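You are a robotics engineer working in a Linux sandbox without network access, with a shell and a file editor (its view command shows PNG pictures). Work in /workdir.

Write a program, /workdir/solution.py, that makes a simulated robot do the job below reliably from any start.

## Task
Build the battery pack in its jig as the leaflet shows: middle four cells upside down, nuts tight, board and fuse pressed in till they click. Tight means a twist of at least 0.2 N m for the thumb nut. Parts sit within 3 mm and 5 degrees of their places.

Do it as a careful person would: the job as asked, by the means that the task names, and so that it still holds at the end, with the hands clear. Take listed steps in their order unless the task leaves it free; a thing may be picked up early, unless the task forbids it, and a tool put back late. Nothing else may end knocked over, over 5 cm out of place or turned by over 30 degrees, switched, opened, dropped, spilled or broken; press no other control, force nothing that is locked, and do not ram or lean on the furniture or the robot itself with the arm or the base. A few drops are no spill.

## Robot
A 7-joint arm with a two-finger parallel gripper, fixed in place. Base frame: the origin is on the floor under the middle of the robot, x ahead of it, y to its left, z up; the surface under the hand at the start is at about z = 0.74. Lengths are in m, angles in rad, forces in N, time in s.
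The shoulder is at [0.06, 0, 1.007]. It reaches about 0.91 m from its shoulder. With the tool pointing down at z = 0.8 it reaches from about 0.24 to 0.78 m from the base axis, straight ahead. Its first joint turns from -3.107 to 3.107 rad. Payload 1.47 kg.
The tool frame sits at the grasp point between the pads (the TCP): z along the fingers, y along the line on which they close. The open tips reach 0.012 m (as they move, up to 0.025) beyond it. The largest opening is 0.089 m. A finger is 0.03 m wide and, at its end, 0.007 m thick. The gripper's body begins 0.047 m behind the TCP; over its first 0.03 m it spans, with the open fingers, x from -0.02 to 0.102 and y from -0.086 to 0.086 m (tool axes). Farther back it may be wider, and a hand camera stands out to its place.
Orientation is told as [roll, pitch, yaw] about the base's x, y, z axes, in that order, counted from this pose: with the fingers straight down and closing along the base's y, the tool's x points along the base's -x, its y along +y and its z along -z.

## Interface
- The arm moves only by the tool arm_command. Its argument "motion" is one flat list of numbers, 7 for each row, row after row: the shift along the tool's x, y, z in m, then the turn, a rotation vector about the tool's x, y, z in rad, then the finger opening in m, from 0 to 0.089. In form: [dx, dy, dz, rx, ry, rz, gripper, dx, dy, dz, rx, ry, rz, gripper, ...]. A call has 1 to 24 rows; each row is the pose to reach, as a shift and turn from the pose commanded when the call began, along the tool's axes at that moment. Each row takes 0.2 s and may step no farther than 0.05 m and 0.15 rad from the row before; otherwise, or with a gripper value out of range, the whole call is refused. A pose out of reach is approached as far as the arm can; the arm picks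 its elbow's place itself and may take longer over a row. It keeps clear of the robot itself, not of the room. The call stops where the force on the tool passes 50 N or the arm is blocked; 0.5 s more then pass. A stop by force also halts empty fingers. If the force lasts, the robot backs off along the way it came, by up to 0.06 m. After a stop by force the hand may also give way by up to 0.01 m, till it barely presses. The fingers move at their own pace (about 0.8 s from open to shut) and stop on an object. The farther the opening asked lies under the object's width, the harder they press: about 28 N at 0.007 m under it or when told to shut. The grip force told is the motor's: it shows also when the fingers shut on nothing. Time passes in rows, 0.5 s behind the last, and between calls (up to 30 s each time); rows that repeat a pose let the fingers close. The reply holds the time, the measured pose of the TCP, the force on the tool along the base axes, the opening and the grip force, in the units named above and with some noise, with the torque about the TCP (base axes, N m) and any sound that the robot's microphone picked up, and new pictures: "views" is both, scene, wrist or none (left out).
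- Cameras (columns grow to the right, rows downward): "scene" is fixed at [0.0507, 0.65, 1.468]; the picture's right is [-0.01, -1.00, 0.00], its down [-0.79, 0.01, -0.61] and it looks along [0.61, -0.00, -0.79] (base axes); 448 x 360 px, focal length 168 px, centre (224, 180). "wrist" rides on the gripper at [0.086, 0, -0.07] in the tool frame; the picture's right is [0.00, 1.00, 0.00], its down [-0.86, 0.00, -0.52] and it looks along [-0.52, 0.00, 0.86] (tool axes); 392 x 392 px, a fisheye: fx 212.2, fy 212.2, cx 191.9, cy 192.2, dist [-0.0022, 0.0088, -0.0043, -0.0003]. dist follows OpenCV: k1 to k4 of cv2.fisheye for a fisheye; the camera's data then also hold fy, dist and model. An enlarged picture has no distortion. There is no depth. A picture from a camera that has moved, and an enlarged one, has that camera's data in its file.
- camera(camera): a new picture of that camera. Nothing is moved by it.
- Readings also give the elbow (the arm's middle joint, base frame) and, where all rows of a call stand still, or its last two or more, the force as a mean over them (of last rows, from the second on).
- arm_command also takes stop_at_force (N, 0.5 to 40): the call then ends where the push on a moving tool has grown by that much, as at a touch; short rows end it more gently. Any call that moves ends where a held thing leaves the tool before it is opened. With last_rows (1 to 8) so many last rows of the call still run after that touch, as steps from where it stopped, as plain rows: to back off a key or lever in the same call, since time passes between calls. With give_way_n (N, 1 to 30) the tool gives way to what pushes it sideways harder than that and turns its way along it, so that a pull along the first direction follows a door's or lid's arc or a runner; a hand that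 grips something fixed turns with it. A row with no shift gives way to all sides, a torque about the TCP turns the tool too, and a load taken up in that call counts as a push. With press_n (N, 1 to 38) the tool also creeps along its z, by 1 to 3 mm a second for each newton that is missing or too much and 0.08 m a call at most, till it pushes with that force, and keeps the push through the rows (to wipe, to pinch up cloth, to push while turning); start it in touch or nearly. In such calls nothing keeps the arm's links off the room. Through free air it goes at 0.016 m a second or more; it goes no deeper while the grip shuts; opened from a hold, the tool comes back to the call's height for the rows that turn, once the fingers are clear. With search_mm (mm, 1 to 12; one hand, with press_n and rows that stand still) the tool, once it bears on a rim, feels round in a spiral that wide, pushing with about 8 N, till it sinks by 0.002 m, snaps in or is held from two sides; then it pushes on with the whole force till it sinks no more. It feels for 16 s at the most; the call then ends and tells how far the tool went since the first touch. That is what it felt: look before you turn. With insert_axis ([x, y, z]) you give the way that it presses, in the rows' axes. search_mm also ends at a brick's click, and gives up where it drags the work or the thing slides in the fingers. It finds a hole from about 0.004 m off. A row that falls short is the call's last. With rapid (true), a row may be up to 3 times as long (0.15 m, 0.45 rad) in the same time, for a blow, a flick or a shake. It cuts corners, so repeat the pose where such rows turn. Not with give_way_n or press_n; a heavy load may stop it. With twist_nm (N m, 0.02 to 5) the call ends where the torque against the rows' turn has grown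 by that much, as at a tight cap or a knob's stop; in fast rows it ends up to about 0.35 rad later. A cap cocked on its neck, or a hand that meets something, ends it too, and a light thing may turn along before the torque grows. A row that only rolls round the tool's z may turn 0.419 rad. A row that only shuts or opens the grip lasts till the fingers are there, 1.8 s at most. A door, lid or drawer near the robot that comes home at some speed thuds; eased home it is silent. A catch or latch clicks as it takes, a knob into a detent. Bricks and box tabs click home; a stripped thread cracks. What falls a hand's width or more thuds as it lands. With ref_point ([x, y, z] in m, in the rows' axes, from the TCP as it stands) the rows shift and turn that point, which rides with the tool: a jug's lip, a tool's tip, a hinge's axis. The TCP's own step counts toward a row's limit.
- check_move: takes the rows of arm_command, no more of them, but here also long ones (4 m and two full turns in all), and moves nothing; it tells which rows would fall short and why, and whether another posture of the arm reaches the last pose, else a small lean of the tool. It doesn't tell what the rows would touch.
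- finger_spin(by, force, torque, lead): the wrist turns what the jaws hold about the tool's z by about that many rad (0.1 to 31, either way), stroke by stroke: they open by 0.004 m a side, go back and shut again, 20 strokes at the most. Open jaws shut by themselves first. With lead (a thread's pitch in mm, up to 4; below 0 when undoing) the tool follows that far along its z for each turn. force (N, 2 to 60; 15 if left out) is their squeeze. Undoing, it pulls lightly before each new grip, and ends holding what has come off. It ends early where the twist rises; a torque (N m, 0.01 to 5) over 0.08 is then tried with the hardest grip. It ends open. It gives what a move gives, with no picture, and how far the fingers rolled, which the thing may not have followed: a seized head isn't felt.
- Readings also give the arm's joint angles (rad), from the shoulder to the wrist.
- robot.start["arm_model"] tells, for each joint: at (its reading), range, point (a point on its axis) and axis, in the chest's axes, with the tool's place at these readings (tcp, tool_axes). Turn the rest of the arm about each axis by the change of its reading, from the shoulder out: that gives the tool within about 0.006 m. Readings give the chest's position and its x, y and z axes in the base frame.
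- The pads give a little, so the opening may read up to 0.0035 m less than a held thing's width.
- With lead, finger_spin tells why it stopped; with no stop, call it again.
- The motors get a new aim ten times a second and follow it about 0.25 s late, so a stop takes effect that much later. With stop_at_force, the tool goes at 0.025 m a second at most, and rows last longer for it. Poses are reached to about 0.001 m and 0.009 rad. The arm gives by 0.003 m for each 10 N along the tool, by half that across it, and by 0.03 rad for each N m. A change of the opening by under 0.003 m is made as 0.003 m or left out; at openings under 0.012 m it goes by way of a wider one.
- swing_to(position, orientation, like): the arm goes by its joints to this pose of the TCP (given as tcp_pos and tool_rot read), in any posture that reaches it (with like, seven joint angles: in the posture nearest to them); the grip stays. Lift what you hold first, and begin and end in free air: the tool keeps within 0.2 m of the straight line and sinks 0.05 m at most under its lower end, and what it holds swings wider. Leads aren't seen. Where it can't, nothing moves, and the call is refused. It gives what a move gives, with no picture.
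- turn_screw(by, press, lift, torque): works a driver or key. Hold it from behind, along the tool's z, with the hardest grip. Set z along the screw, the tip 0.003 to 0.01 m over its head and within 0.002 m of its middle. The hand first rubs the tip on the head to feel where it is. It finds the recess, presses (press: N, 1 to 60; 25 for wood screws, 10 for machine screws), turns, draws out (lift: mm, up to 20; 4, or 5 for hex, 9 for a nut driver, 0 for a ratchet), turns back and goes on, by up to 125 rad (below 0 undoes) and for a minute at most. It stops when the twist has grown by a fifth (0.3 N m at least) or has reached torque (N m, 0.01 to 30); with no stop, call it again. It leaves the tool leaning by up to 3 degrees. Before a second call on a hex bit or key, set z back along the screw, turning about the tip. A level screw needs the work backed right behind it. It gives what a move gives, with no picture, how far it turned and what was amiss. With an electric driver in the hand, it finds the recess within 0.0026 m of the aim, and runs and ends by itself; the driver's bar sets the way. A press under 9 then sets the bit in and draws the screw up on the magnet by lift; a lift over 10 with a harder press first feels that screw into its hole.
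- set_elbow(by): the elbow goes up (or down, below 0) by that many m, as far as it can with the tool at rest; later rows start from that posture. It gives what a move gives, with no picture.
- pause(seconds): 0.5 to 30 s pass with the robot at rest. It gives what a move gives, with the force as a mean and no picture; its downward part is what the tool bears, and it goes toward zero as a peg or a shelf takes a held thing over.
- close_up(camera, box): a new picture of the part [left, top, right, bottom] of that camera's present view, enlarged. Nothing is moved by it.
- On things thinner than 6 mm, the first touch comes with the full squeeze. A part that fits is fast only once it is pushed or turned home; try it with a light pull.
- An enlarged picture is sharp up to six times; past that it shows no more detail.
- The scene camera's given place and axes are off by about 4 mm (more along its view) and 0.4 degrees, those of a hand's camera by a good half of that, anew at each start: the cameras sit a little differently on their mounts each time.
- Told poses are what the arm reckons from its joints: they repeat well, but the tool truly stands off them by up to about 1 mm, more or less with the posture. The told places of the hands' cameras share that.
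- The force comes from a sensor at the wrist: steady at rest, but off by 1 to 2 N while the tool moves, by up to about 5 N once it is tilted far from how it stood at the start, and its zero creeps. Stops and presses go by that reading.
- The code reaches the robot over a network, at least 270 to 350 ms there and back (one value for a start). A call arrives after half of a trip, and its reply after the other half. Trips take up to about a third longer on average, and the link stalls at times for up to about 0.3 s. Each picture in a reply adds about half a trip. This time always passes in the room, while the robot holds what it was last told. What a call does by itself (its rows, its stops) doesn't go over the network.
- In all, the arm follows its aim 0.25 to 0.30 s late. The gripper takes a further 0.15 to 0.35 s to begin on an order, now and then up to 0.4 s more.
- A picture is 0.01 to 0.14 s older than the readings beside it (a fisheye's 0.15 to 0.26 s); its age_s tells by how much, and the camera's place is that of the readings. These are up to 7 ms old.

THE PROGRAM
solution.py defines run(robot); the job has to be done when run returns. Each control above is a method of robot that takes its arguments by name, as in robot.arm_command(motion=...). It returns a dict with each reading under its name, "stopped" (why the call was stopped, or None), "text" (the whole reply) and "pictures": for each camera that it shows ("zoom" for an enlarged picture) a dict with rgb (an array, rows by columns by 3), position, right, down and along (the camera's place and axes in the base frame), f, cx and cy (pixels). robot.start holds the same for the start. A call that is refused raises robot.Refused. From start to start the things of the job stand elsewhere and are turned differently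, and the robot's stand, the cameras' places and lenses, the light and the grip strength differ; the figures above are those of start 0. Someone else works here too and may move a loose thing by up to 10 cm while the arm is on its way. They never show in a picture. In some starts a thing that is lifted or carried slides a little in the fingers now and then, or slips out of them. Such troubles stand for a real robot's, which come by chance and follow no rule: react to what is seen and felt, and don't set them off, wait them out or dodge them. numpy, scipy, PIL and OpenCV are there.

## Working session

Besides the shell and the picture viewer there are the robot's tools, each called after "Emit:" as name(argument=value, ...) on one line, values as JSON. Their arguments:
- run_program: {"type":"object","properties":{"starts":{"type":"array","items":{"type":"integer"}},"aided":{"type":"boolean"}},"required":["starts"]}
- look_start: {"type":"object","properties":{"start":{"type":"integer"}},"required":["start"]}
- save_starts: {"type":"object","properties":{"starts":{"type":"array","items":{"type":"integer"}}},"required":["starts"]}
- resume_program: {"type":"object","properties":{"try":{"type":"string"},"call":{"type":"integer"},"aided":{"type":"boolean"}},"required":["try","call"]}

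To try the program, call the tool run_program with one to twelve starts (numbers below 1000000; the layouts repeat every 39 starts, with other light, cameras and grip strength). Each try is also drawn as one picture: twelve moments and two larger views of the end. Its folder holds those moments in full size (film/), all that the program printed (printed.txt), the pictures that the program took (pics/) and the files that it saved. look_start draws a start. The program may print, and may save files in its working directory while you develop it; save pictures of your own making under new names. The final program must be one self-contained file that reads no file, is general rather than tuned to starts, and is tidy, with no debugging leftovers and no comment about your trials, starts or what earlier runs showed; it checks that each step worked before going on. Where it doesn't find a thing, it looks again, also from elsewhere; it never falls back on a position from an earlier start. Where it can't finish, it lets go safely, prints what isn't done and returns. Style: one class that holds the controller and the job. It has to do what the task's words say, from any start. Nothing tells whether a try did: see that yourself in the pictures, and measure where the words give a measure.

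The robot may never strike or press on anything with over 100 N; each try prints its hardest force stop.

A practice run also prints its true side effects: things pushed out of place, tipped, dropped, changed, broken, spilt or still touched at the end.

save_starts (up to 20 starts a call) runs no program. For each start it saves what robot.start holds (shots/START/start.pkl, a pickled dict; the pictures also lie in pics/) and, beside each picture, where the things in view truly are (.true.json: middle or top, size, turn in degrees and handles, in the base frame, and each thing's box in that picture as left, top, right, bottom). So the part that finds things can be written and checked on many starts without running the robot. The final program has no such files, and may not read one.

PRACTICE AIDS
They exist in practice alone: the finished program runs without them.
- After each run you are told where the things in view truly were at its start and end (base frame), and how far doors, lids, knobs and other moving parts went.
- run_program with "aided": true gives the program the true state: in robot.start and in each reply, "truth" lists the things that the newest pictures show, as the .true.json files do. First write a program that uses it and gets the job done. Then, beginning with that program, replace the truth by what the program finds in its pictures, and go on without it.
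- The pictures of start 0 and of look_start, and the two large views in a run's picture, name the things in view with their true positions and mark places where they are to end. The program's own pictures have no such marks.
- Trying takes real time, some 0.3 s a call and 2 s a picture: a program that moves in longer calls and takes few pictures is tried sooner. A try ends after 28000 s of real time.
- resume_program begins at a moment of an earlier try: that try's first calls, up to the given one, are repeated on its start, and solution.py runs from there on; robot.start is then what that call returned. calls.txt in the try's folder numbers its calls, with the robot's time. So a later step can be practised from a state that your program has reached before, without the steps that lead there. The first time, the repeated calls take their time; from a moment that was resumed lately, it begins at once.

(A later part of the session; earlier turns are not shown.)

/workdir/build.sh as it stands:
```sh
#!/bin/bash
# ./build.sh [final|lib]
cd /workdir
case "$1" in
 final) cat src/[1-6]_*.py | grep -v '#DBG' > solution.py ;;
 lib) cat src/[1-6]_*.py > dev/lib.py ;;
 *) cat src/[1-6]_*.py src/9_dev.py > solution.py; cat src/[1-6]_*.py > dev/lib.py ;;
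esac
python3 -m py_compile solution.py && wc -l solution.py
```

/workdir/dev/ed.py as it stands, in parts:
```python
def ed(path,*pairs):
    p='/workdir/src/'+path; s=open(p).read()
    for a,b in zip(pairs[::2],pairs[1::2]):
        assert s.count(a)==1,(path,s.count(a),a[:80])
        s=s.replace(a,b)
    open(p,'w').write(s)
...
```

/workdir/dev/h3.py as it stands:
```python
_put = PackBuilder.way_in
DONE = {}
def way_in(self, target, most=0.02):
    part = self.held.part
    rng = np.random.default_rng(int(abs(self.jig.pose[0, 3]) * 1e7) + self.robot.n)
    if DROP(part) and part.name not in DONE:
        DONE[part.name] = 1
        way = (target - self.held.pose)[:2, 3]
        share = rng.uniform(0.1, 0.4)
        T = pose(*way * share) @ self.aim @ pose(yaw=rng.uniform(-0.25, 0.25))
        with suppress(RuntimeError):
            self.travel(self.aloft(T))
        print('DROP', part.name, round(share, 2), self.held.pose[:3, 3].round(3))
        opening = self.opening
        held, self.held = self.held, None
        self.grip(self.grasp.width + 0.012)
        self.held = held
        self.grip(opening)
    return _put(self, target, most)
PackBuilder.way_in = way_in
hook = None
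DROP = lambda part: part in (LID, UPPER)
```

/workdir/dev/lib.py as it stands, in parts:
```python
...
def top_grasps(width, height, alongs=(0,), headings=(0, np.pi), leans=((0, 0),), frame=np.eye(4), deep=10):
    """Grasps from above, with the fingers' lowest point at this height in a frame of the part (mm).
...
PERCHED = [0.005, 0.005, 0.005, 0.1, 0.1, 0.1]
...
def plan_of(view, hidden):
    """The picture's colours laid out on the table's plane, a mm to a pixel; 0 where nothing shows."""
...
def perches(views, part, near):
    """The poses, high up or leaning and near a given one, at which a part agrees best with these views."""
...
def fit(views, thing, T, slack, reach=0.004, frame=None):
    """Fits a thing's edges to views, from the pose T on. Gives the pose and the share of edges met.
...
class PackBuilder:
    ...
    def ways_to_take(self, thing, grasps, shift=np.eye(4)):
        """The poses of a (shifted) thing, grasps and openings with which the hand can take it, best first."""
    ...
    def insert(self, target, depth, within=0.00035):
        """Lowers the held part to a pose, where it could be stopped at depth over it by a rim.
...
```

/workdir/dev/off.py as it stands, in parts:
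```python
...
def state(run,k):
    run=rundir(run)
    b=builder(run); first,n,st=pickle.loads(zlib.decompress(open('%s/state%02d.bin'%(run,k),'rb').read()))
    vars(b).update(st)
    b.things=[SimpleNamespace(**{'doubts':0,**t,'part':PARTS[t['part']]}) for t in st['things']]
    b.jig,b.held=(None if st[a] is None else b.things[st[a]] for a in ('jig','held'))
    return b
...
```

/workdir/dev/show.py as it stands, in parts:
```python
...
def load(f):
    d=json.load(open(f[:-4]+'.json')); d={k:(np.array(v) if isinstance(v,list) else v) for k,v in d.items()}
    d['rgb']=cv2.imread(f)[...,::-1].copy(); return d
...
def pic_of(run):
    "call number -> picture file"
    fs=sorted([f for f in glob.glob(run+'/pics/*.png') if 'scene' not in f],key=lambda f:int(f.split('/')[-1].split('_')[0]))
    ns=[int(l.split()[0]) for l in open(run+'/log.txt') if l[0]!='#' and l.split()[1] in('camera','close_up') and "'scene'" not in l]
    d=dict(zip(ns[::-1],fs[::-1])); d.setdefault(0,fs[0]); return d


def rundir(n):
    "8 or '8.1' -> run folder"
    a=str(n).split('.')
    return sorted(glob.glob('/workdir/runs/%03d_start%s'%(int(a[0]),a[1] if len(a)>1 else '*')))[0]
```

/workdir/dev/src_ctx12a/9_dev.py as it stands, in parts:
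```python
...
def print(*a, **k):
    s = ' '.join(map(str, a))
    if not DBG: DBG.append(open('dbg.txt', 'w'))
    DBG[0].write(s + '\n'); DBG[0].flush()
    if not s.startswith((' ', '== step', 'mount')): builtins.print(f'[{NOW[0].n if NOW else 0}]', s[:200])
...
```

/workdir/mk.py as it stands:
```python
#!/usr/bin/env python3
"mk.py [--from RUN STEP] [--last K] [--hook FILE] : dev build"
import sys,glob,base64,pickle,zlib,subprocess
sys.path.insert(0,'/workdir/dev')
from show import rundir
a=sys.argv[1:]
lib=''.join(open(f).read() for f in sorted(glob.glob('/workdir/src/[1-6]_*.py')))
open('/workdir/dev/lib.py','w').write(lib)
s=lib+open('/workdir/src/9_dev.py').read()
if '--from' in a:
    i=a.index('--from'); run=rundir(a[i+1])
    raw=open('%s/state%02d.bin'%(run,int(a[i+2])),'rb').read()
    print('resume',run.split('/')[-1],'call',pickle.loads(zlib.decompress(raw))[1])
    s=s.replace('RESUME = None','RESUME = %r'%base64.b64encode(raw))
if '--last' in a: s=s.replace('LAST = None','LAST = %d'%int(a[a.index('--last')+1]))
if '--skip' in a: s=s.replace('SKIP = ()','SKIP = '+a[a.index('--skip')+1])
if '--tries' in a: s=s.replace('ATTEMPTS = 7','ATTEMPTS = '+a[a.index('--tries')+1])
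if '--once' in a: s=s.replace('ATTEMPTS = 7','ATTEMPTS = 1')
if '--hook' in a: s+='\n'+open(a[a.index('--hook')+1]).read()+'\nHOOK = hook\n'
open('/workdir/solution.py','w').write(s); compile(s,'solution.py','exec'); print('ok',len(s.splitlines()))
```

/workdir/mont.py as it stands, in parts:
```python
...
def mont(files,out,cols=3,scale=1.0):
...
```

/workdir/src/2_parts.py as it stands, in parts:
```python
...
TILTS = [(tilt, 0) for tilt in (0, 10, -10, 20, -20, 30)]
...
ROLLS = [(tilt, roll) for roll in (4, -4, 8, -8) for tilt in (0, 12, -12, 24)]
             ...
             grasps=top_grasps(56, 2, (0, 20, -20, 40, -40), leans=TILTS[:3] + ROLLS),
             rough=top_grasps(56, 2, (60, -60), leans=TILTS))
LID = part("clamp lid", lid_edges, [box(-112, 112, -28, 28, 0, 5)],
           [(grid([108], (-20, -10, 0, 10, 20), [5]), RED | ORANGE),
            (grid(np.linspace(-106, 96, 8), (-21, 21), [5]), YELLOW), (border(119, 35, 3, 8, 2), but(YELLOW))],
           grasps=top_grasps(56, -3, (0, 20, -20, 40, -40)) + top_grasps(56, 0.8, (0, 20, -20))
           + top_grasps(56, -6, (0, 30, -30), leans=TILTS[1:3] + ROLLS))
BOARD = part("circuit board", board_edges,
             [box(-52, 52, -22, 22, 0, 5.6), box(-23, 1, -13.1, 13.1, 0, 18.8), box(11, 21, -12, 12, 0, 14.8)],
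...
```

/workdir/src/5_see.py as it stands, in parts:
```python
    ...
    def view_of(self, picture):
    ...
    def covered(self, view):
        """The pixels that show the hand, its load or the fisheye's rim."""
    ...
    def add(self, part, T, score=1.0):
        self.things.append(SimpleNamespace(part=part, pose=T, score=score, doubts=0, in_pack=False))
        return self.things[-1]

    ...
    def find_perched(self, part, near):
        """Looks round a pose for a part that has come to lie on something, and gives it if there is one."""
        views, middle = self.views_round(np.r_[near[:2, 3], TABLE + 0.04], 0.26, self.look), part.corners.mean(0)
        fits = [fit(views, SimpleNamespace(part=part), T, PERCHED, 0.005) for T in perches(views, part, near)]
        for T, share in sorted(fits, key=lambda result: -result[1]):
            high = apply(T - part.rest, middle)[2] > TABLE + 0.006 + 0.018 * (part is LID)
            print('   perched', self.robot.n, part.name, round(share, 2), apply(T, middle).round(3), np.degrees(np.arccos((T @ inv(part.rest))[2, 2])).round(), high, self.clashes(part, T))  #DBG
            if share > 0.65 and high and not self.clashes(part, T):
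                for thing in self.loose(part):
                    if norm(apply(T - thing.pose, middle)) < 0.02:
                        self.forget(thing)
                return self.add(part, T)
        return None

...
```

Emit:
run_program(starts=[125,134,135,136,156,157], aided=true)

```text
start 125: the program ran to its end; ended at 1005 s after 567 calls; force stops 0; side effects: none; picture: runs/043_start125/film.png
truly, at the start (base frame, m): round cell middle [0.147, 0.641, 0.779], turned -137.0 degrees; round cell middle [0.163, 0.602, 0.779], turned -90.0 degrees; round cell middle [0.18, 0.563, 0.779], turned -43.0 degrees; round cell middle [0.196, 0.524, 0.779], turned -136.0 degrees; round cell middle [0.186, 0.657, 0.779], turned -89.0 degrees; round cell middle [0.202, 0.618, 0.779], turned -42.0 degrees; round cell middle [0.218, 0.579, 0.779], turned -135.0 degrees; round cell middle [0.235, 0.54, 0.779], turned -88.0 degrees; round cell middle [0.225, 0.673, 0.779], turned -41.0 degrees; round cell middle [0.241, 0.634, 0.779], turned -134.0 degrees; round cell middle [0.257, 0.595, 0.779], turned -87.0 degrees; round cell middle [0.273, 0.557, 0.779], turned -40.0 degrees; upper cell holder middle [0.428, 0.116, 0.747], turned -45.0 degrees; long copper strip middle [0.055, 0.664, 0.75], turned -124.0 degrees; short copper strip middle [0.423, 0.463, 0.75], turned -122.0 degrees; clamp lid middle [0.573, 0.12, 0.76], turned -49.0 degrees
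truly, at the end (base frame, m): round cell middle [0.431, 0.329, 0.789], turned -138.0 degrees; round cell middle [0.432, 0.365, 0.789], turned 35.0 degrees; round cell middle [0.378, 0.382, 0.789], turned -46.0 degrees; round cell middle [0.378, 0.418, 0.789], turned -121.0 degrees; round cell middle [0.449, 0.347, 0.789], turned -89.0 degrees; round cell middle [0.396, 0.364, 0.789], turned -61.0 degrees; round cell middle [0.396, 0.4, 0.789], turned 146.0 degrees; round cell middle [0.343, 0.417, 0.789], turned -74.0 degrees; round cell middle [0.414, 0.347, 0.789], turned -40.0 degrees; round cell middle [0.414, 0.382, 0.789], turned 30.0 degrees; round cell middle [0.361, 0.4, 0.789], turned -85.0 degrees; round cell middle [0.361, 0.435, 0.789], turned -86.0 degrees; upper cell holder middle [0.394, 0.134, 0.747], turned -60.0 degrees; long copper strip middle [0.055, 0.664, 0.75], turned -124.0 degrees; short copper strip middle [0.423, 0.463, 0.75], turned -122.0 degrees; clamp lid middle [0.573, 0.12, 0.76], turned -49.0 degrees
[339] DROP upper cell holder 0.13 [0.423 0.152 0.875]
[341] upper cell holder: the upper cell holder slipped out of the fingers
[383] upper cell holder: no upper cell holder is to be seen
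[419] upper cell holder: no upper cell holder is to be seen
[455] upper cell holder: no upper cell holder is to be seen
[491] upper cell holder: no upper cell holder is to be seen
[527] upper cell holder: no upper cell holder is to be seen
[563] upper cell holder: no upper cell holder is to be seen
[565] == end call 565 t 1004.6 cpu 126

start 134: the program ran to its end; ended at 1039 s after 576 calls; force stops 0; side effects: none; picture: runs/043_start134/film.png
truly, at the start (base frame, m): round cell middle [0.117, 0.589, 0.779], turned -137.0 degrees; round cell middle [0.133, 0.55, 0.779], turned -90.0 degrees; round cell middle [0.149, 0.511, 0.779], turned -43.0 degrees; round cell middle [0.165, 0.472, 0.779], turned -136.0 degrees; round cell middle [0.156, 0.605, 0.779], turned -89.0 degrees; round cell middle [0.172, 0.566, 0.779], turned -42.0 degrees; round cell middle [0.188, 0.527, 0.779], turned -135.0 degrees; round cell middle [0.204, 0.488, 0.779], turned -88.0 degrees; round cell middle [0.194, 0.621, 0.779], turned -41.0 degrees; round cell middle [0.21, 0.582, 0.779], turned -134.0 degrees; round cell middle [0.227, 0.543, 0.779], turned -87.0 degrees; round cell middle [0.243, 0.504, 0.779], turned -40.0 degrees; upper cell holder middle [0.454, 0.118, 0.747], turned -50.0 degrees; long copper strip middle [0.264, 0.38, 0.75], turned -26.0 degrees; short copper strip middle [0.369, 0.274, 0.75], turned -20.0 degrees; clamp lid middle [0.55, 0.178, 0.76], turned -46.0 degrees
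truly, at the end (base frame, m): round cell middle [0.431, 0.33, 0.789], turned -134.0 degrees; round cell middle [0.432, 0.365, 0.789], turned 31.0 degrees; round cell middle [0.414, 0.383, 0.789], turned -73.0 degrees; round cell middle [0.361, 0.4, 0.789], turned -155.0 degrees; round cell middle [0.449, 0.347, 0.789], turned -88.0 degrees; round cell middle [0.396, 0.365, 0.789], turned -79.0 degrees; round cell middle [0.396, 0.4, 0.789], turned 164.0 degrees; round cell middle [0.343, 0.418, 0.789], turned -106.0 degrees; round cell middle [0.414, 0.347, 0.789], turned -33.0 degrees; round cell middle [0.378, 0.383, 0.789], turned 44.0 degrees; round cell middle [0.378, 0.418, 0.789], turned -60.0 degrees; round cell middle [0.361, 0.435, 0.789], turned -85.0 degrees; upper cell holder middle [0.457, 0.23, 0.766], turned -55.0 degrees; long copper strip middle [0.264, 0.38, 0.75], turned -26.0 degrees; short copper strip middle [0.368, 0.274, 0.75], turned -21.0 degrees; clamp lid middle [0.551, 0.179, 0.76], turned -47.0 degrees
[348] DROP upper cell holder 0.38 [0.432 0.219 0.875]
[350] upper cell holder: the upper cell holder slipped out of the fingers
[392] upper cell holder: no upper cell holder is to be seen
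[428] upper cell holder: no upper cell holder is to be seen
[464] upper cell holder: no upper cell holder is to be seen
[500] upper cell holder: no upper cell holder is to be seen
[536] upper cell holder: no upper cell holder is to be seen
[572] upper cell holder: no upper cell holder is to be seen
[574] == end call 574 t 1038.7 cpu 141

start 135: the program ran to its end; ended at 930 s after 523 calls; force stops 0; side effects: none; picture: runs/043_start135/film.png
truly, at the start (base frame, m): round cell middle [0.073, 0.565, 0.779], turned -115.0 degrees; round cell middle [0.103, 0.535, 0.779], turned -68.0 degrees; round cell middle [0.133, 0.506, 0.779], turned -21.0 degrees; round cell middle [0.163, 0.476, 0.779], turned -114.0 degrees; round cell middle [0.103, 0.595, 0.779], turned -67.0 degrees; round cell middle [0.132, 0.565, 0.779], turned -20.0 degrees; round cell middle [0.162, 0.536, 0.779], turned -113.0 degrees; round cell middle [0.192, 0.506, 0.779], turned -66.0 degrees; round cell middle [0.259, 0.804, 0.775], turned -71.0 degrees; round cell middle [0.162, 0.595, 0.779], turned -112.0 degrees; round cell middle [0.192, 0.566, 0.779], turned -65.0 degrees; round cell middle [0.222, 0.536, 0.779], turned -18.0 degrees; upper cell holder middle [0.358, 0.159, 0.747], turned 141.0 degrees; long copper strip middle [0.21, 0.356, 0.75], turned 25.0 degrees; short copper strip middle [0.572, 0.319, 0.75], turned -57.0 degrees; clamp lid middle [0.408, 0.243, 0.76], turned -43.0 degrees
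truly, at the end (base frame, m): upper cell holder middle [0.361, 0.417, 0.819], turned -45.0 degrees; long copper strip middle [0.343, 0.435, 0.834], turned 135.0 degrees; short copper strip middle [0.398, 0.38, 0.834], turned 135.0 degrees; clamp lid middle [0.397, 0.285, 0.757], turned -25.0 degrees; thumb nut middle [0.024, 0.509, 0.747], turned -68.0 degrees; thumb nut middle [0.061, 0.445, 0.747], turned -48.0 degrees; fused circuit board middle [0.654, 0.182, 0.749], turned -84.0 degrees; flat fuse middle [0.56, 0.062, 0.742], turned 143.0 degrees; lid rest middle [0.43, 0.223, 0.749], turned -43.0 degrees; lower cell holder middle [0.361, 0.417, 0.794], turned -45.0 degrees; leaflet middle [0.495, 0.61, 0.873], turned -44.0 degrees; twelve-well cell stand middle [0.147, 0.55, 0.751], turned -45.0 degrees
[356] DROP upper cell holder 0.22 [0.359 0.215 0.875]
[358] upper cell holder: the upper cell holder slipped out of the fingers
[457] DROP clamp lid 0.26 [0.395 0.287 0.878]
[459] lid: the clamp lid slipped out of the fingers
[473] lid: there is no room to take the clamp lid
[482] lid: there is no room to take the clamp lid
[491] lid: there is no room to take the clamp lid
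[500] lid: there is no room to take the clamp lid
[509] lid: there is no room to take the clamp lid
[518] lid: there is no room to take the clamp lid
[521] == end call 521 t 929.1 cpu 91

start 136: the program ran to its end; ended at 981 s after 537 calls; force stops 0; side effects: none; picture: runs/043_start136/film.png
truly, at the start (base frame, m): round cell middle [0.592, 0.309, 0.779], turned -168.0 degrees; round cell middle [0.586, 0.267, 0.779], turned -121.0 degrees; round cell middle [0.58, 0.225, 0.779], turned -74.0 degrees; round cell middle [0.574, 0.184, 0.779], turned -167.0 degrees; round cell middle [0.634, 0.303, 0.779], turned -120.0 degrees; round cell middle [0.628, 0.261, 0.779], turned -73.0 degrees; round cell middle [0.622, 0.219, 0.779], turned -166.0 degrees; round cell middle [0.616, 0.178, 0.779], turned -119.0 degrees; round cell middle [0.835, 0.239, 0.775], turned 161.0 degrees; round cell middle [0.669, 0.255, 0.779], turned -165.0 degrees; round cell middle [0.663, 0.213, 0.779], turned -118.0 degrees; round cell middle [0.657, 0.172, 0.779], turned -71.0 degrees; upper cell holder middle [0.494, -0.454, 0.747], turned 86.0 degrees; long copper strip middle [0.735, 0.065, 0.75], turned 103.0 degrees; short copper strip middle [0.532, -0.134, 0.75], turned 130.0 degrees; clamp lid middle [0.6, -0.35, 0.76], turned -90.0 degrees
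truly, at the end (base frame, m): upper cell holder middle [0.651, -0.06, 0.819], turned -90.0 degrees; long copper strip middle [0.652, -0.036, 0.834], turned -90.0 degrees; short copper strip middle [0.652, -0.111, 0.834], turned -90.0 degrees; clamp lid middle [0.651, -0.06, 0.829], turned -90.0 degrees; thumb nut middle [0.524, 0.078, 0.747], turned 131.0 degrees; fused circuit board middle [0.789, -0.35, 0.749], turned 125.0 degrees; lower cell holder middle [0.651, -0.06, 0.794], turned -90.0 degrees; leaflet middle [0.898, -0.06, 0.873], turned -90.0 degrees; twelve-well cell stand middle [0.625, 0.24, 0.751], turned -98.0 degrees; lid rest middle [0.6, -0.38, 0.749], turned -90.0 degrees
[366] DROP upper cell holder 0.4 [ 0.557 -0.296  0.876]
[368] upper cell holder: the upper cell holder slipped out of the fingers
[423] long strip: the long copper strip slipped out of the fingers
[503] DROP clamp lid 0.22 [ 0.612 -0.285  0.878]
[505] lid: the clamp lid slipped out of the fingers
[537] == end call 537 t 980.8 cpu 62

start 156: the program ran to its end; ended at 921 s after 531 calls; force stops 0; side effects: none; picture: runs/043_start156/film.png
truly, at the start (base frame, m): round cell middle [0.093, 0.596, 0.779], turned -106.0 degrees; round cell middle [0.127, 0.572, 0.779], turned -59.0 degrees; round cell middle [0.162, 0.547, 0.779], turned -12.0 degrees; round cell middle [0.196, 0.522, 0.779], turned -105.0 degrees; round cell middle [0.118, 0.63, 0.779], turned -58.0 degrees; round cell middle [0.152, 0.606, 0.779], turned -11.0 degrees; round cell middle [0.186, 0.581, 0.779], turned -104.0 degrees; round cell middle [0.22, 0.556, 0.779], turned -57.0 degrees; round cell middle [0.143, 0.664, 0.779], turned -10.0 degrees; round cell middle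 [0.177, 0.64, 0.779], turned -103.0 degrees; round cell middle [0.211, 0.615, 0.779], turned -56.0 degrees; round cell middle [0.245, 0.59, 0.779], turned -9.0 degrees; upper cell holder middle [0.539, 0.018, 0.747], turned 132.0 degrees; long copper strip middle [0.378, 0.516, 0.75], turned 134.0 degrees; short copper strip middle [0.393, 0.2, 0.75], turned -179.0 degrees; clamp lid middle [0.566, 0.155, 0.76], turned -38.0 degrees
truly, at the end (base frame, m): upper cell holder middle [0.396, 0.381, 0.819], turned -45.0 degrees; long copper strip middle [0.378, 0.397, 0.834], turned -45.0 degrees; short copper strip middle [0.432, 0.343, 0.834], turned -45.0 degrees; clamp lid middle [0.396, 0.38, 0.829], turned -45.0 degrees; thumb nut middle [0.217, 0.444, 0.747], turned 161.0 degrees; thumb nut middle [0.265, 0.329, 0.747], turned -65.0 degrees; fused circuit board middle [0.766, 0.298, 0.749], turned 43.0 degrees; flat fuse middle [0.456, 0.148, 0.742], turned 14.0 degrees; lower cell holder middle [0.396, 0.381, 0.794], turned -45.0 degrees; leaflet middle [0.583, 0.577, 0.873], turned -49.0 degrees; twelve-well cell stand middle [0.169, 0.593, 0.751], turned -36.0 degrees; lid rest middle [0.59, 0.137, 0.749], turned -38.0 degrees
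[360] DROP upper cell holder 0.38 [0.485 0.155 0.875]
[362] upper cell holder: the upper cell holder slipped out of the fingers
[456] DROP clamp lid 0.36 [0.504 0.237 0.878]
[458] lid: the clamp lid slipped out of the fingers
[530] == end call 530 t 920.4 cpu 56

start 157: the program ran to its end; ended at 909 s after 498 calls; force stops 0; side effects: none; picture: runs/043_start157/film.png
truly, at the start (base frame, m): round cell middle [0.14, 0.494, 0.779], turned -114.0 degrees; round cell middle [0.17, 0.465, 0.779], turned -67.0 degrees; round cell middle [0.201, 0.436, 0.779], turned -20.0 degrees; round cell middle [0.231, 0.407, 0.779], turned -113.0 degrees; round cell middle [0.189, 0.66, 0.775], turned 169.0 degrees; round cell middle [0.199, 0.495, 0.779], turned -19.0 degrees; round cell middle [0.23, 0.466, 0.779], turned -112.0 degrees; round cell middle [0.26, 0.437, 0.779], turned -65.0 degrees; round cell middle [0.29, 0.604, 0.775], turned 8.0 degrees; round cell middle [0.228, 0.525, 0.779], turned -111.0 degrees; round cell middle [0.259, 0.496, 0.779], turned -64.0 degrees; round cell middle [0.289, 0.467, 0.779], turned -17.0 degrees; upper cell holder middle [0.525, 0.014, 0.747], turned -48.0 degrees; long copper strip middle [0.403, 0.248, 0.75], turned 110.0 degrees; short copper strip middle [0.489, 0.408, 0.75], turned -78.0 degrees; clamp lid middle [0.588, 0.163, 0.76], turned -44.0 degrees
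truly, at the end (base frame, m): upper cell holder middle [0.432, 0.347, 0.819], turned -45.0 degrees; long copper strip middle [0.413, 0.365, 0.834], turned 135.0 degrees; short copper strip middle [0.467, 0.311, 0.834], turned -45.0 degrees; clamp lid middle [0.432, 0.347, 0.829], turned -45.0 degrees; thumb nut middle [0.147, 0.403, 0.747], turned -27.0 degrees; thumb nut middle [0.242, 0.277, 0.747], turned -64.0 degrees; fused circuit board middle [0.839, 0.134, 0.749], turned 85.0 degrees; lower cell holder middle [0.432, 0.347, 0.794], turned -45.0 degrees; leaflet middle [0.711, 0.438, 0.873], turned -53.0 degrees; twelve-well cell stand middle [0.215, 0.48, 0.751], turned -44.0 degrees; lid rest middle [0.61, 0.143, 0.749], turned -44.0 degrees
[341] DROP upper cell holder 0.17 [0.51  0.07  0.875]
[343] upper cell holder: the upper cell holder slipped out of the fingers
[429] DROP clamp lid 0.34 [0.534 0.226 0.877]
[431] lid: the clamp lid slipped out of the fingers
[454] lid: the clamp lid doesn't look like one from near by
[498] == end call 498 t 908.8 cpu 73
```

```bash
cd /workdir; python3 - <<'E'
import sys; sys.path.insert(0,'dev')
from off import *
ims=[]
for r,lo in (('43.125',343),('43.134',352),('43.135',470)):
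    P=pic_of(rundir(r)); ns=[n for n in sorted(P) if n>lo][:2]; print(ns)
    ims+=[load(P[n])['rgb'] for n in ns]
mont(ims,'/workdir/pics/a.png',3,1.3)
E
grep perched runs/043_start134/dbg.txt runs/043_start135/dbg.txt | cut -c1-140; tail -12 runs/043_start135/fits.txt
```

```text
[345, 347]
[354, 356]
[472, 473]
runs/043_start134/dbg.txt:   perched 358 upper cell holder 0.27 [0.478 0.241 0.788] 22.0 True False
runs/043_start134/dbg.txt:   perched 358 upper cell holder 0.24 [0.477 0.244 0.786] 20.0 True False
runs/043_start134/dbg.txt:   perched 358 upper cell holder 0.22 [0.477 0.241 0.791] 15.0 True False
runs/043_start134/dbg.txt:   perched 358 upper cell holder 0.22 [0.473 0.24  0.79 ] 28.0 True False
runs/043_start134/dbg.txt:   perched 358 upper cell holder 0.22 [0.477 0.241 0.79 ] 15.0 True False
runs/043_start134/dbg.txt:   perched 358 upper cell holder 0.21 [0.475 0.241 0.792] 13.0 True False
runs/043_start134/dbg.txt:   perched 358 upper cell holder 0.21 [0.476 0.242 0.791] 15.0 True False
runs/043_start134/dbg.txt:   perched 358 upper cell holder 0.2 [0.476 0.241 0.788] 23.0 True False
runs/043_start135/dbg.txt:   perched 366 upper cell holder 0.81 [0.355 0.21  0.762] 15.0 True False
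runs/043_start135/dbg.txt:   perched 467 clamp lid 0.92 [0.397 0.284 0.759] 7.0 False False
runs/043_start135/dbg.txt:   perched 467 clamp lid 0.92 [0.397 0.284 0.759] 7.0 False False
runs/043_start135/dbg.txt:   perched 467 clamp lid 0.92 [0.397 0.284 0.759] 7.0 False False
runs/043_start135/dbg.txt:   perched 467 clamp lid 0.92 [0.397 0.284 0.759] 7.0 False False
runs/043_start135/dbg.txt:   perched 467 clamp lid 0.92 [0.397 0.284 0.759] 7.0 False False
runs/043_start135/dbg.txt:   perched 467 clamp lid 0.92 [0.397 0.284 0.759] 7.0 False False
runs/043_start135/dbg.txt:   perched 467 clamp lid 0.92 [0.397 0.284 0.759] 7.0 False False
runs/043_start135/dbg.txt:   perched 467 clamp lid 0.91 [0.397 0.284 0.759] 7.0 False False
  [470] measure clamp lid share 0.62 change [  3.5  -6.  -18. ] [ 0.   0.  -3.1] at [0.397  0.281  0.7425] | vs clamp lid [ -0.   -4.  -14.5] tilt 7
  [473] measure clamp lid share 0.62 change [  5.4  -5.7 -18. ] [ 0.  -0.  -0.5] at [0.3971 0.2812 0.7425] | vs clamp lid [  0.1  -3.8 -14.5] tilt 7
  [479] measure clamp lid share 0.62 change [  5.3  -5.5 -18. ] [ 0.   0.  -0.1] at [0.397  0.281  0.7425] | vs clamp lid [  0.   -4.  -14.5] tilt 7
  [482] measure clamp lid share 0.62 change [  5.6  -5.5 -18. ] [ 0.  -0.  -0.1] at [0.3968 0.2809 0.7425] | vs clamp lid [ -0.2  -4.1 -14.5] tilt 7
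  [488] measure clamp lid share 0.63 change [  4.7  -5.5 -18. ] [0. 0. 0.] at [0.397  0.2808 0.7425] | vs clamp lid [ -0.   -4.2 -14.5] tilt 7
  [491] measure clamp lid share 0.64 change [  5.6  -5.6 -18. ] [ 0.   0.  -0.1] at [0.3971 0.2814 0.7425] | vs clamp lid [  0.1  -3.6 -14.5] tilt 7
  [497] measure clamp lid share 0.63 change [  5.   -5.2 -18. ] [0. 0. 0.] at [0.397  0.281  0.7425] | vs clamp lid [ -0.   -4.  -14.5] tilt 7
  [500] measure clamp lid share 0.64 change [  5.5  -5.5 -18. ] [ 0.  -0.  -0.1] at [0.3968 0.281  0.7425] | vs clamp lid [ -0.2  -4.  -14.5] tilt 7
  [506] measure clamp lid share 0.62 change [  5.2  -5.5 -18. ] [ 0.  0. -0.] at [0.3972 0.2809 0.7425] | vs clamp lid [  0.2  -4.1 -14.5] tilt 7
  [509] measure clamp lid share 0.64 change [  5.6  -5.4 -18. ] [ 0.  -0.  -0.1] at [0.3972 0.2811 0.7425] | vs clamp lid [  0.2  -3.9 -14.5] tilt 7
  [515] measure clamp lid share 0.64 change [  4.7  -5.5 -18. ] [0. 0. 0.] at [0.3971 0.2809 0.7425] | vs clamp lid [  0.1  -4.1 -14.5] tilt 7
  [518] measure clamp lid share 0.62 change [  5.5  -5.6 -18. ] [ 0.   0.  -0.1] at [0.3969 0.2812 0.7425] | vs clamp lid [ -0.1  -3.8 -14.5] tilt 7
```

View /workdir/pics/a.png

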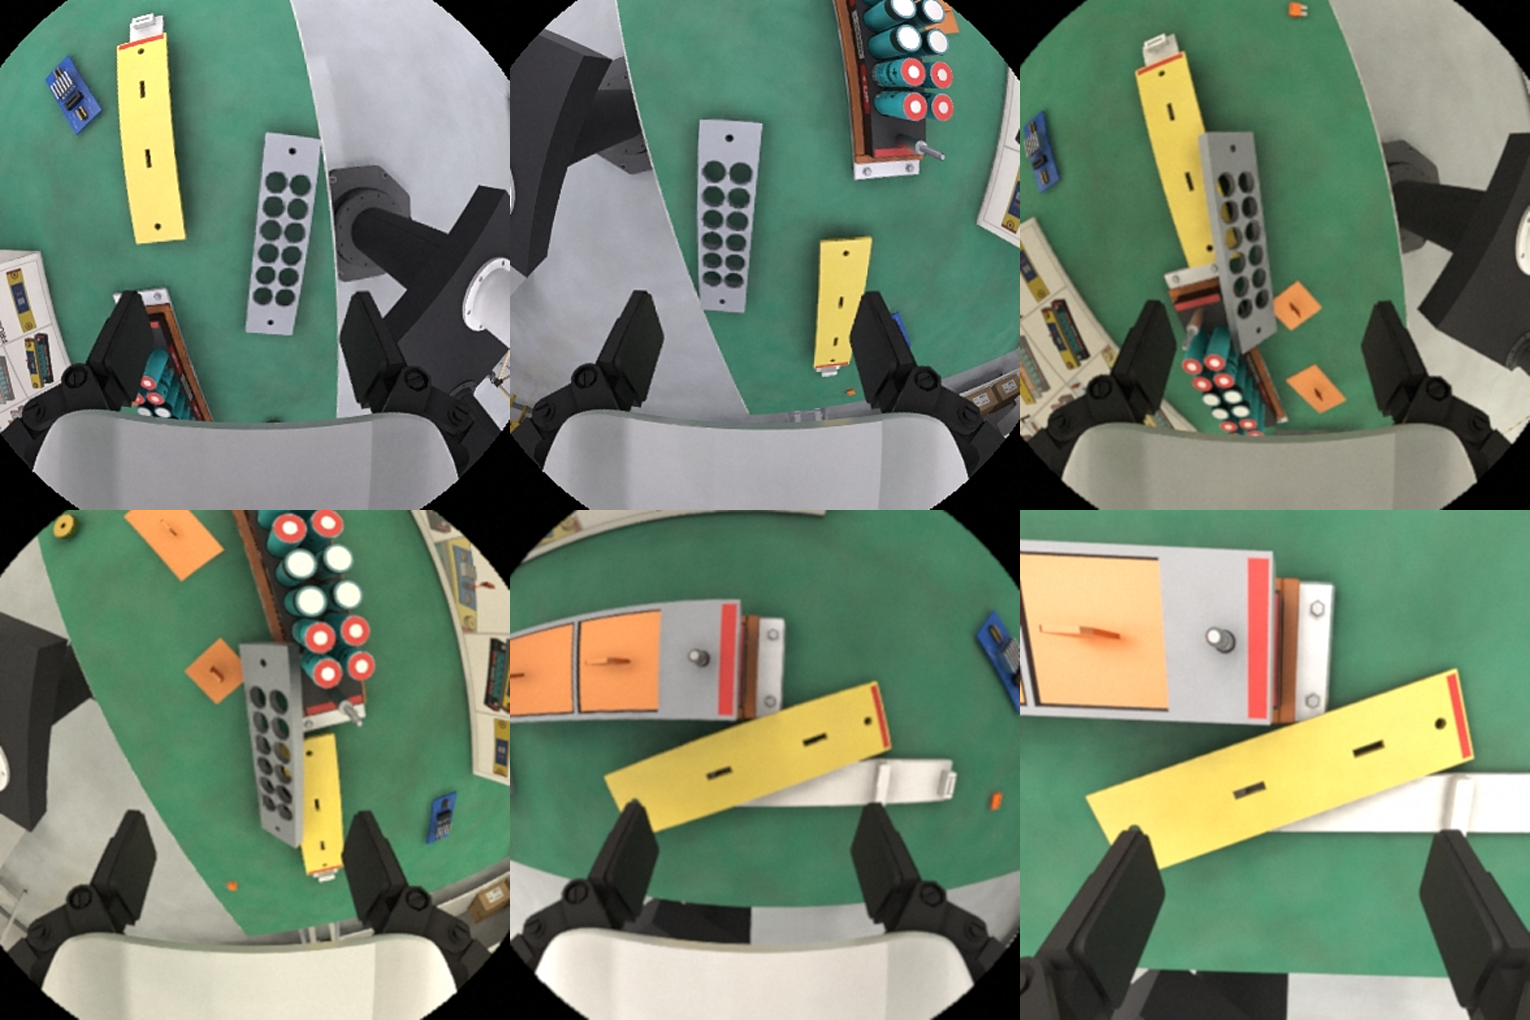

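```bash
cd /workdir/dev; cat > e.py <<'E'
from ed import *
ed('5_see.py',"TABLE + 0.006 + 0.018 * (part is LID)","TABLE + 0.006")
ed('2_parts.py',
"""           + top_grasps(56, -6, (0, 30, -30), leans=TILTS[1:3] + ROLLS))
""","""           + top_grasps(56, -6, (0, 30, -30), leans=TILTS[1:3] + ROLLS),
           rough=top_grasps(56, 0.8, (50, -50, 80, -80), leans=TILTS + ROLLS))
""",
"""rough=top_grasps(56, 2, (60, -60), leans=TILTS))""","""rough=top_grasps(56, 2, (60, -60, 85, -85), leans=TILTS + ROLLS))""")
E
python3 e.py; cd ..; ./build.sh lib; cd dev; cat > t6.py <<'E'
from off import *
b=state('43.135',16); r=rundir('43.135'); P=pic_of(r)
b.things=[t for t in b.things if t.part is not LID]; b.gap=0.089
def view(n):
    v=b.view_of(load(P[n])); v.plan=plan_of(v,b.covered(v)); return v
ns=[n for n in sorted(P) if 461<n<=467]; print(ns)
views=[view(n) for n in ns]
th=SimpleNamespace(part=LID)
T,s=max((fit(views,th,T,PERCHED,0.005) for T in perches(views,LID,b.jig.pose)),key=lambda r:r[1]); print(s,inv(b.jig.pose)@T)
th=b.add(LID,T)
for w in b.ways_to_take(th,LID.rough+LID.grasps): print(w[1].tool[:3,2:].T.round(3).tolist(),w[2])
E
python3 t6.py | head -20
```

```text
2194 solution.py
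[463, 465, 467]
0.8842364532019704 [[ 0.93  -0.349  0.115  0.119]
 [ 0.347  0.937  0.035 -0.068]
 [-0.12   0.007  0.993  0.007]
 [ 0.     0.     0.     1.   ]]
[[0.207, 0.07, -0.976], [-0.082, -0.001, 0.027]] 0.013
[[0.207, 0.07, -0.976], [-0.082, -0.001, 0.027]] 0.013
[[0.207, 0.07, -0.976], [-0.082, -0.001, 0.027]] 0.006999999999999999
[[0.406, 0.07, -0.911], [-0.081, -0.001, 0.028]] 0.013
[[0.406, 0.07, -0.911], [-0.081, -0.001, 0.028]] 0.013
[[0.406, 0.07, -0.911], [-0.081, -0.001, 0.028]] 0.006999999999999999
[[0.207, 0.07, -0.976], [-0.082, -0.001, 0.027]] 0.013
[[0.207, 0.07, -0.976], [-0.082, -0.001, 0.027]] 0.013
[[0.207, 0.07, -0.976], [-0.082, -0.001, 0.027]] 0.006999999999999999
[[-0.0, 0.139, -0.99], [-0.08, -0.002, 0.026]] 0.013
[[-0.0, 0.139, -0.99], [-0.08, -0.002, 0.026]] 0.013
[[-0.0, 0.139, -0.99], [-0.08, -0.002, 0.026]] 0.006999999999999999
[[0.206, 0.139, -0.969], [-0.081, -0.003, 0.029]] 0.013
[[0.206, 0.139, -0.969], [-0.081, -0.003, 0.029]] 0.013
[[0.206, 0.139, -0.969], [-0.081, -0.003, 0.029]] 0.006999999999999999
```

```bash
cd /workdir; ./mk.py --from 43.135 16 --last 16 --hook dev/h3.py
```

```text
resume 043_start135 call 442
ok 2195
```

Emit:
resume_program(try="043_start135", call=442, aided=true)

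```text
start 135: the program ran to its end; ended at 1220 s after 241 calls; force stops 0; side effects: none; picture: runs/044_start135/film.png
truly, at the start (base frame, m): round cell middle [0.073, 0.565, 0.779], turned -115.0 degrees; round cell middle [0.103, 0.535, 0.779], turned -68.0 degrees; round cell middle [0.133, 0.506, 0.779], turned -21.0 degrees; round cell middle [0.163, 0.476, 0.779], turned -114.0 degrees; round cell middle [0.103, 0.595, 0.779], turned -67.0 degrees; round cell middle [0.132, 0.565, 0.779], turned -20.0 degrees; round cell middle [0.162, 0.536, 0.779], turned -113.0 degrees; round cell middle [0.192, 0.506, 0.779], turned -66.0 degrees; round cell middle [0.259, 0.804, 0.775], turned -71.0 degrees; round cell middle [0.162, 0.595, 0.779], turned -112.0 degrees; round cell middle [0.192, 0.566, 0.779], turned -65.0 degrees; round cell middle [0.222, 0.536, 0.779], turned -18.0 degrees; upper cell holder middle [0.358, 0.159, 0.747], turned 141.0 degrees; long copper strip middle [0.21, 0.356, 0.75], turned 25.0 degrees; short copper strip middle [0.572, 0.319, 0.75], turned -57.0 degrees; clamp lid middle [0.408, 0.243, 0.76], turned -43.0 degrees
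truly, at the end (base frame, m): round cell middle [0.414, 0.382, 0.789], turned -114.0 degrees; round cell middle [0.343, 0.417, 0.789], turned -79.0 degrees; round cell middle [0.379, 0.382, 0.789], turned -63.0 degrees; round cell middle [0.361, 0.399, 0.789], turned -56.0 degrees; round cell middle [0.308, 0.452, 0.789], turned -80.0 degrees; round cell middle [0.397, 0.364, 0.789], turned -56.0 degrees; round cell middle [0.326, 0.435, 0.789], turned -63.0 degrees; round cell middle [0.326, 0.47, 0.789], turned -50.0 degrees; upper cell holder middle [0.355, 0.213, 0.747], turned 136.0 degrees; long copper strip middle [0.343, 0.436, 0.834], turned 135.0 degrees; short copper strip middle [0.398, 0.381, 0.834], turned 135.0 degrees; clamp lid middle [0.422, 0.259, 0.753], turned 16.0 degrees; thumb nut middle [0.024, 0.509, 0.747], turned -68.0 degrees; thumb nut middle [0.061, 0.445, 0.747], turned -48.0 degrees; fused circuit board middle [0.654, 0.182, 0.749], turned -84.0 degrees; flat fuse middle [0.56, 0.062, 0.742], turned 143.0 degrees
[457] DROP clamp lid 0.26 [0.396 0.287 0.878]
[459] lid: the clamp lid slipped out of the fingers
[501] lid: no clamp lid is to be seen
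[537] lid: no clamp lid is to be seen
[573] lid: no clamp lid is to be seen
[609] lid: no clamp lid is to be seen
[645] lid: no clamp lid is to be seen
[681] lid: no clamp lid is to be seen
[683] == end call 683 t 1219.2 cpu 98
```

```bash
cd /workdir; python3 - <<'E'
import sys; sys.path.insert(0,'dev')
from off import *
ims=[]
for r,lo in (('44.135',452),):
    P=pic_of(rundir(r)); ns=[n for n in sorted(P) if n>lo][:6]; print(ns)
    ims+=[load(P[n])['rgb'] for n in ns]
mont(ims,'/workdir/pics/a.png',3,1.0)
E
grep perched runs/044_start135/dbg.txt | cut -c1-140|head -3
```

```text
[461, 463, 465, 467, 470, 472]
   perched 467 clamp lid 0.15 [0.363 0.283 0.785] 23.0 True False
   perched 467 clamp lid 0.14 [0.361 0.284 0.786] 25.0 True False
   perched 467 clamp lid 0.13 [0.479 0.296 0.772] 30.0 True False
```

View /workdir/pics/a.png

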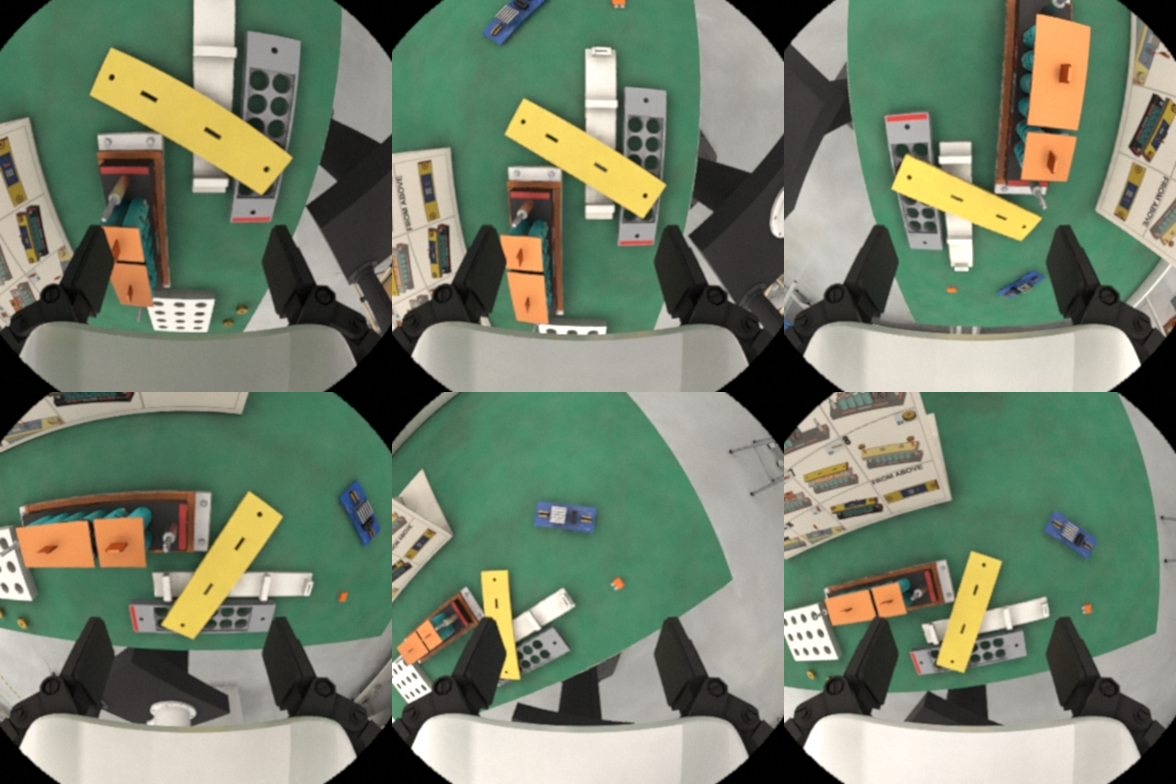

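```bash
cd /workdir; ./build.sh final; awk 'length>120' solution.py; grep -n "DBG\|print(" solution.py; python3 -m pyflakes solution.py 2>/dev/null; cp -r src dev/src_ctx12b; cp solution.py dev/final_12b.py
```

```text
2030 solution.py
2015:                    print(f"{name}: {trouble}")
2026:        print("Not done: " + ", ".join(undone) if undone else "The pack is built.")
```

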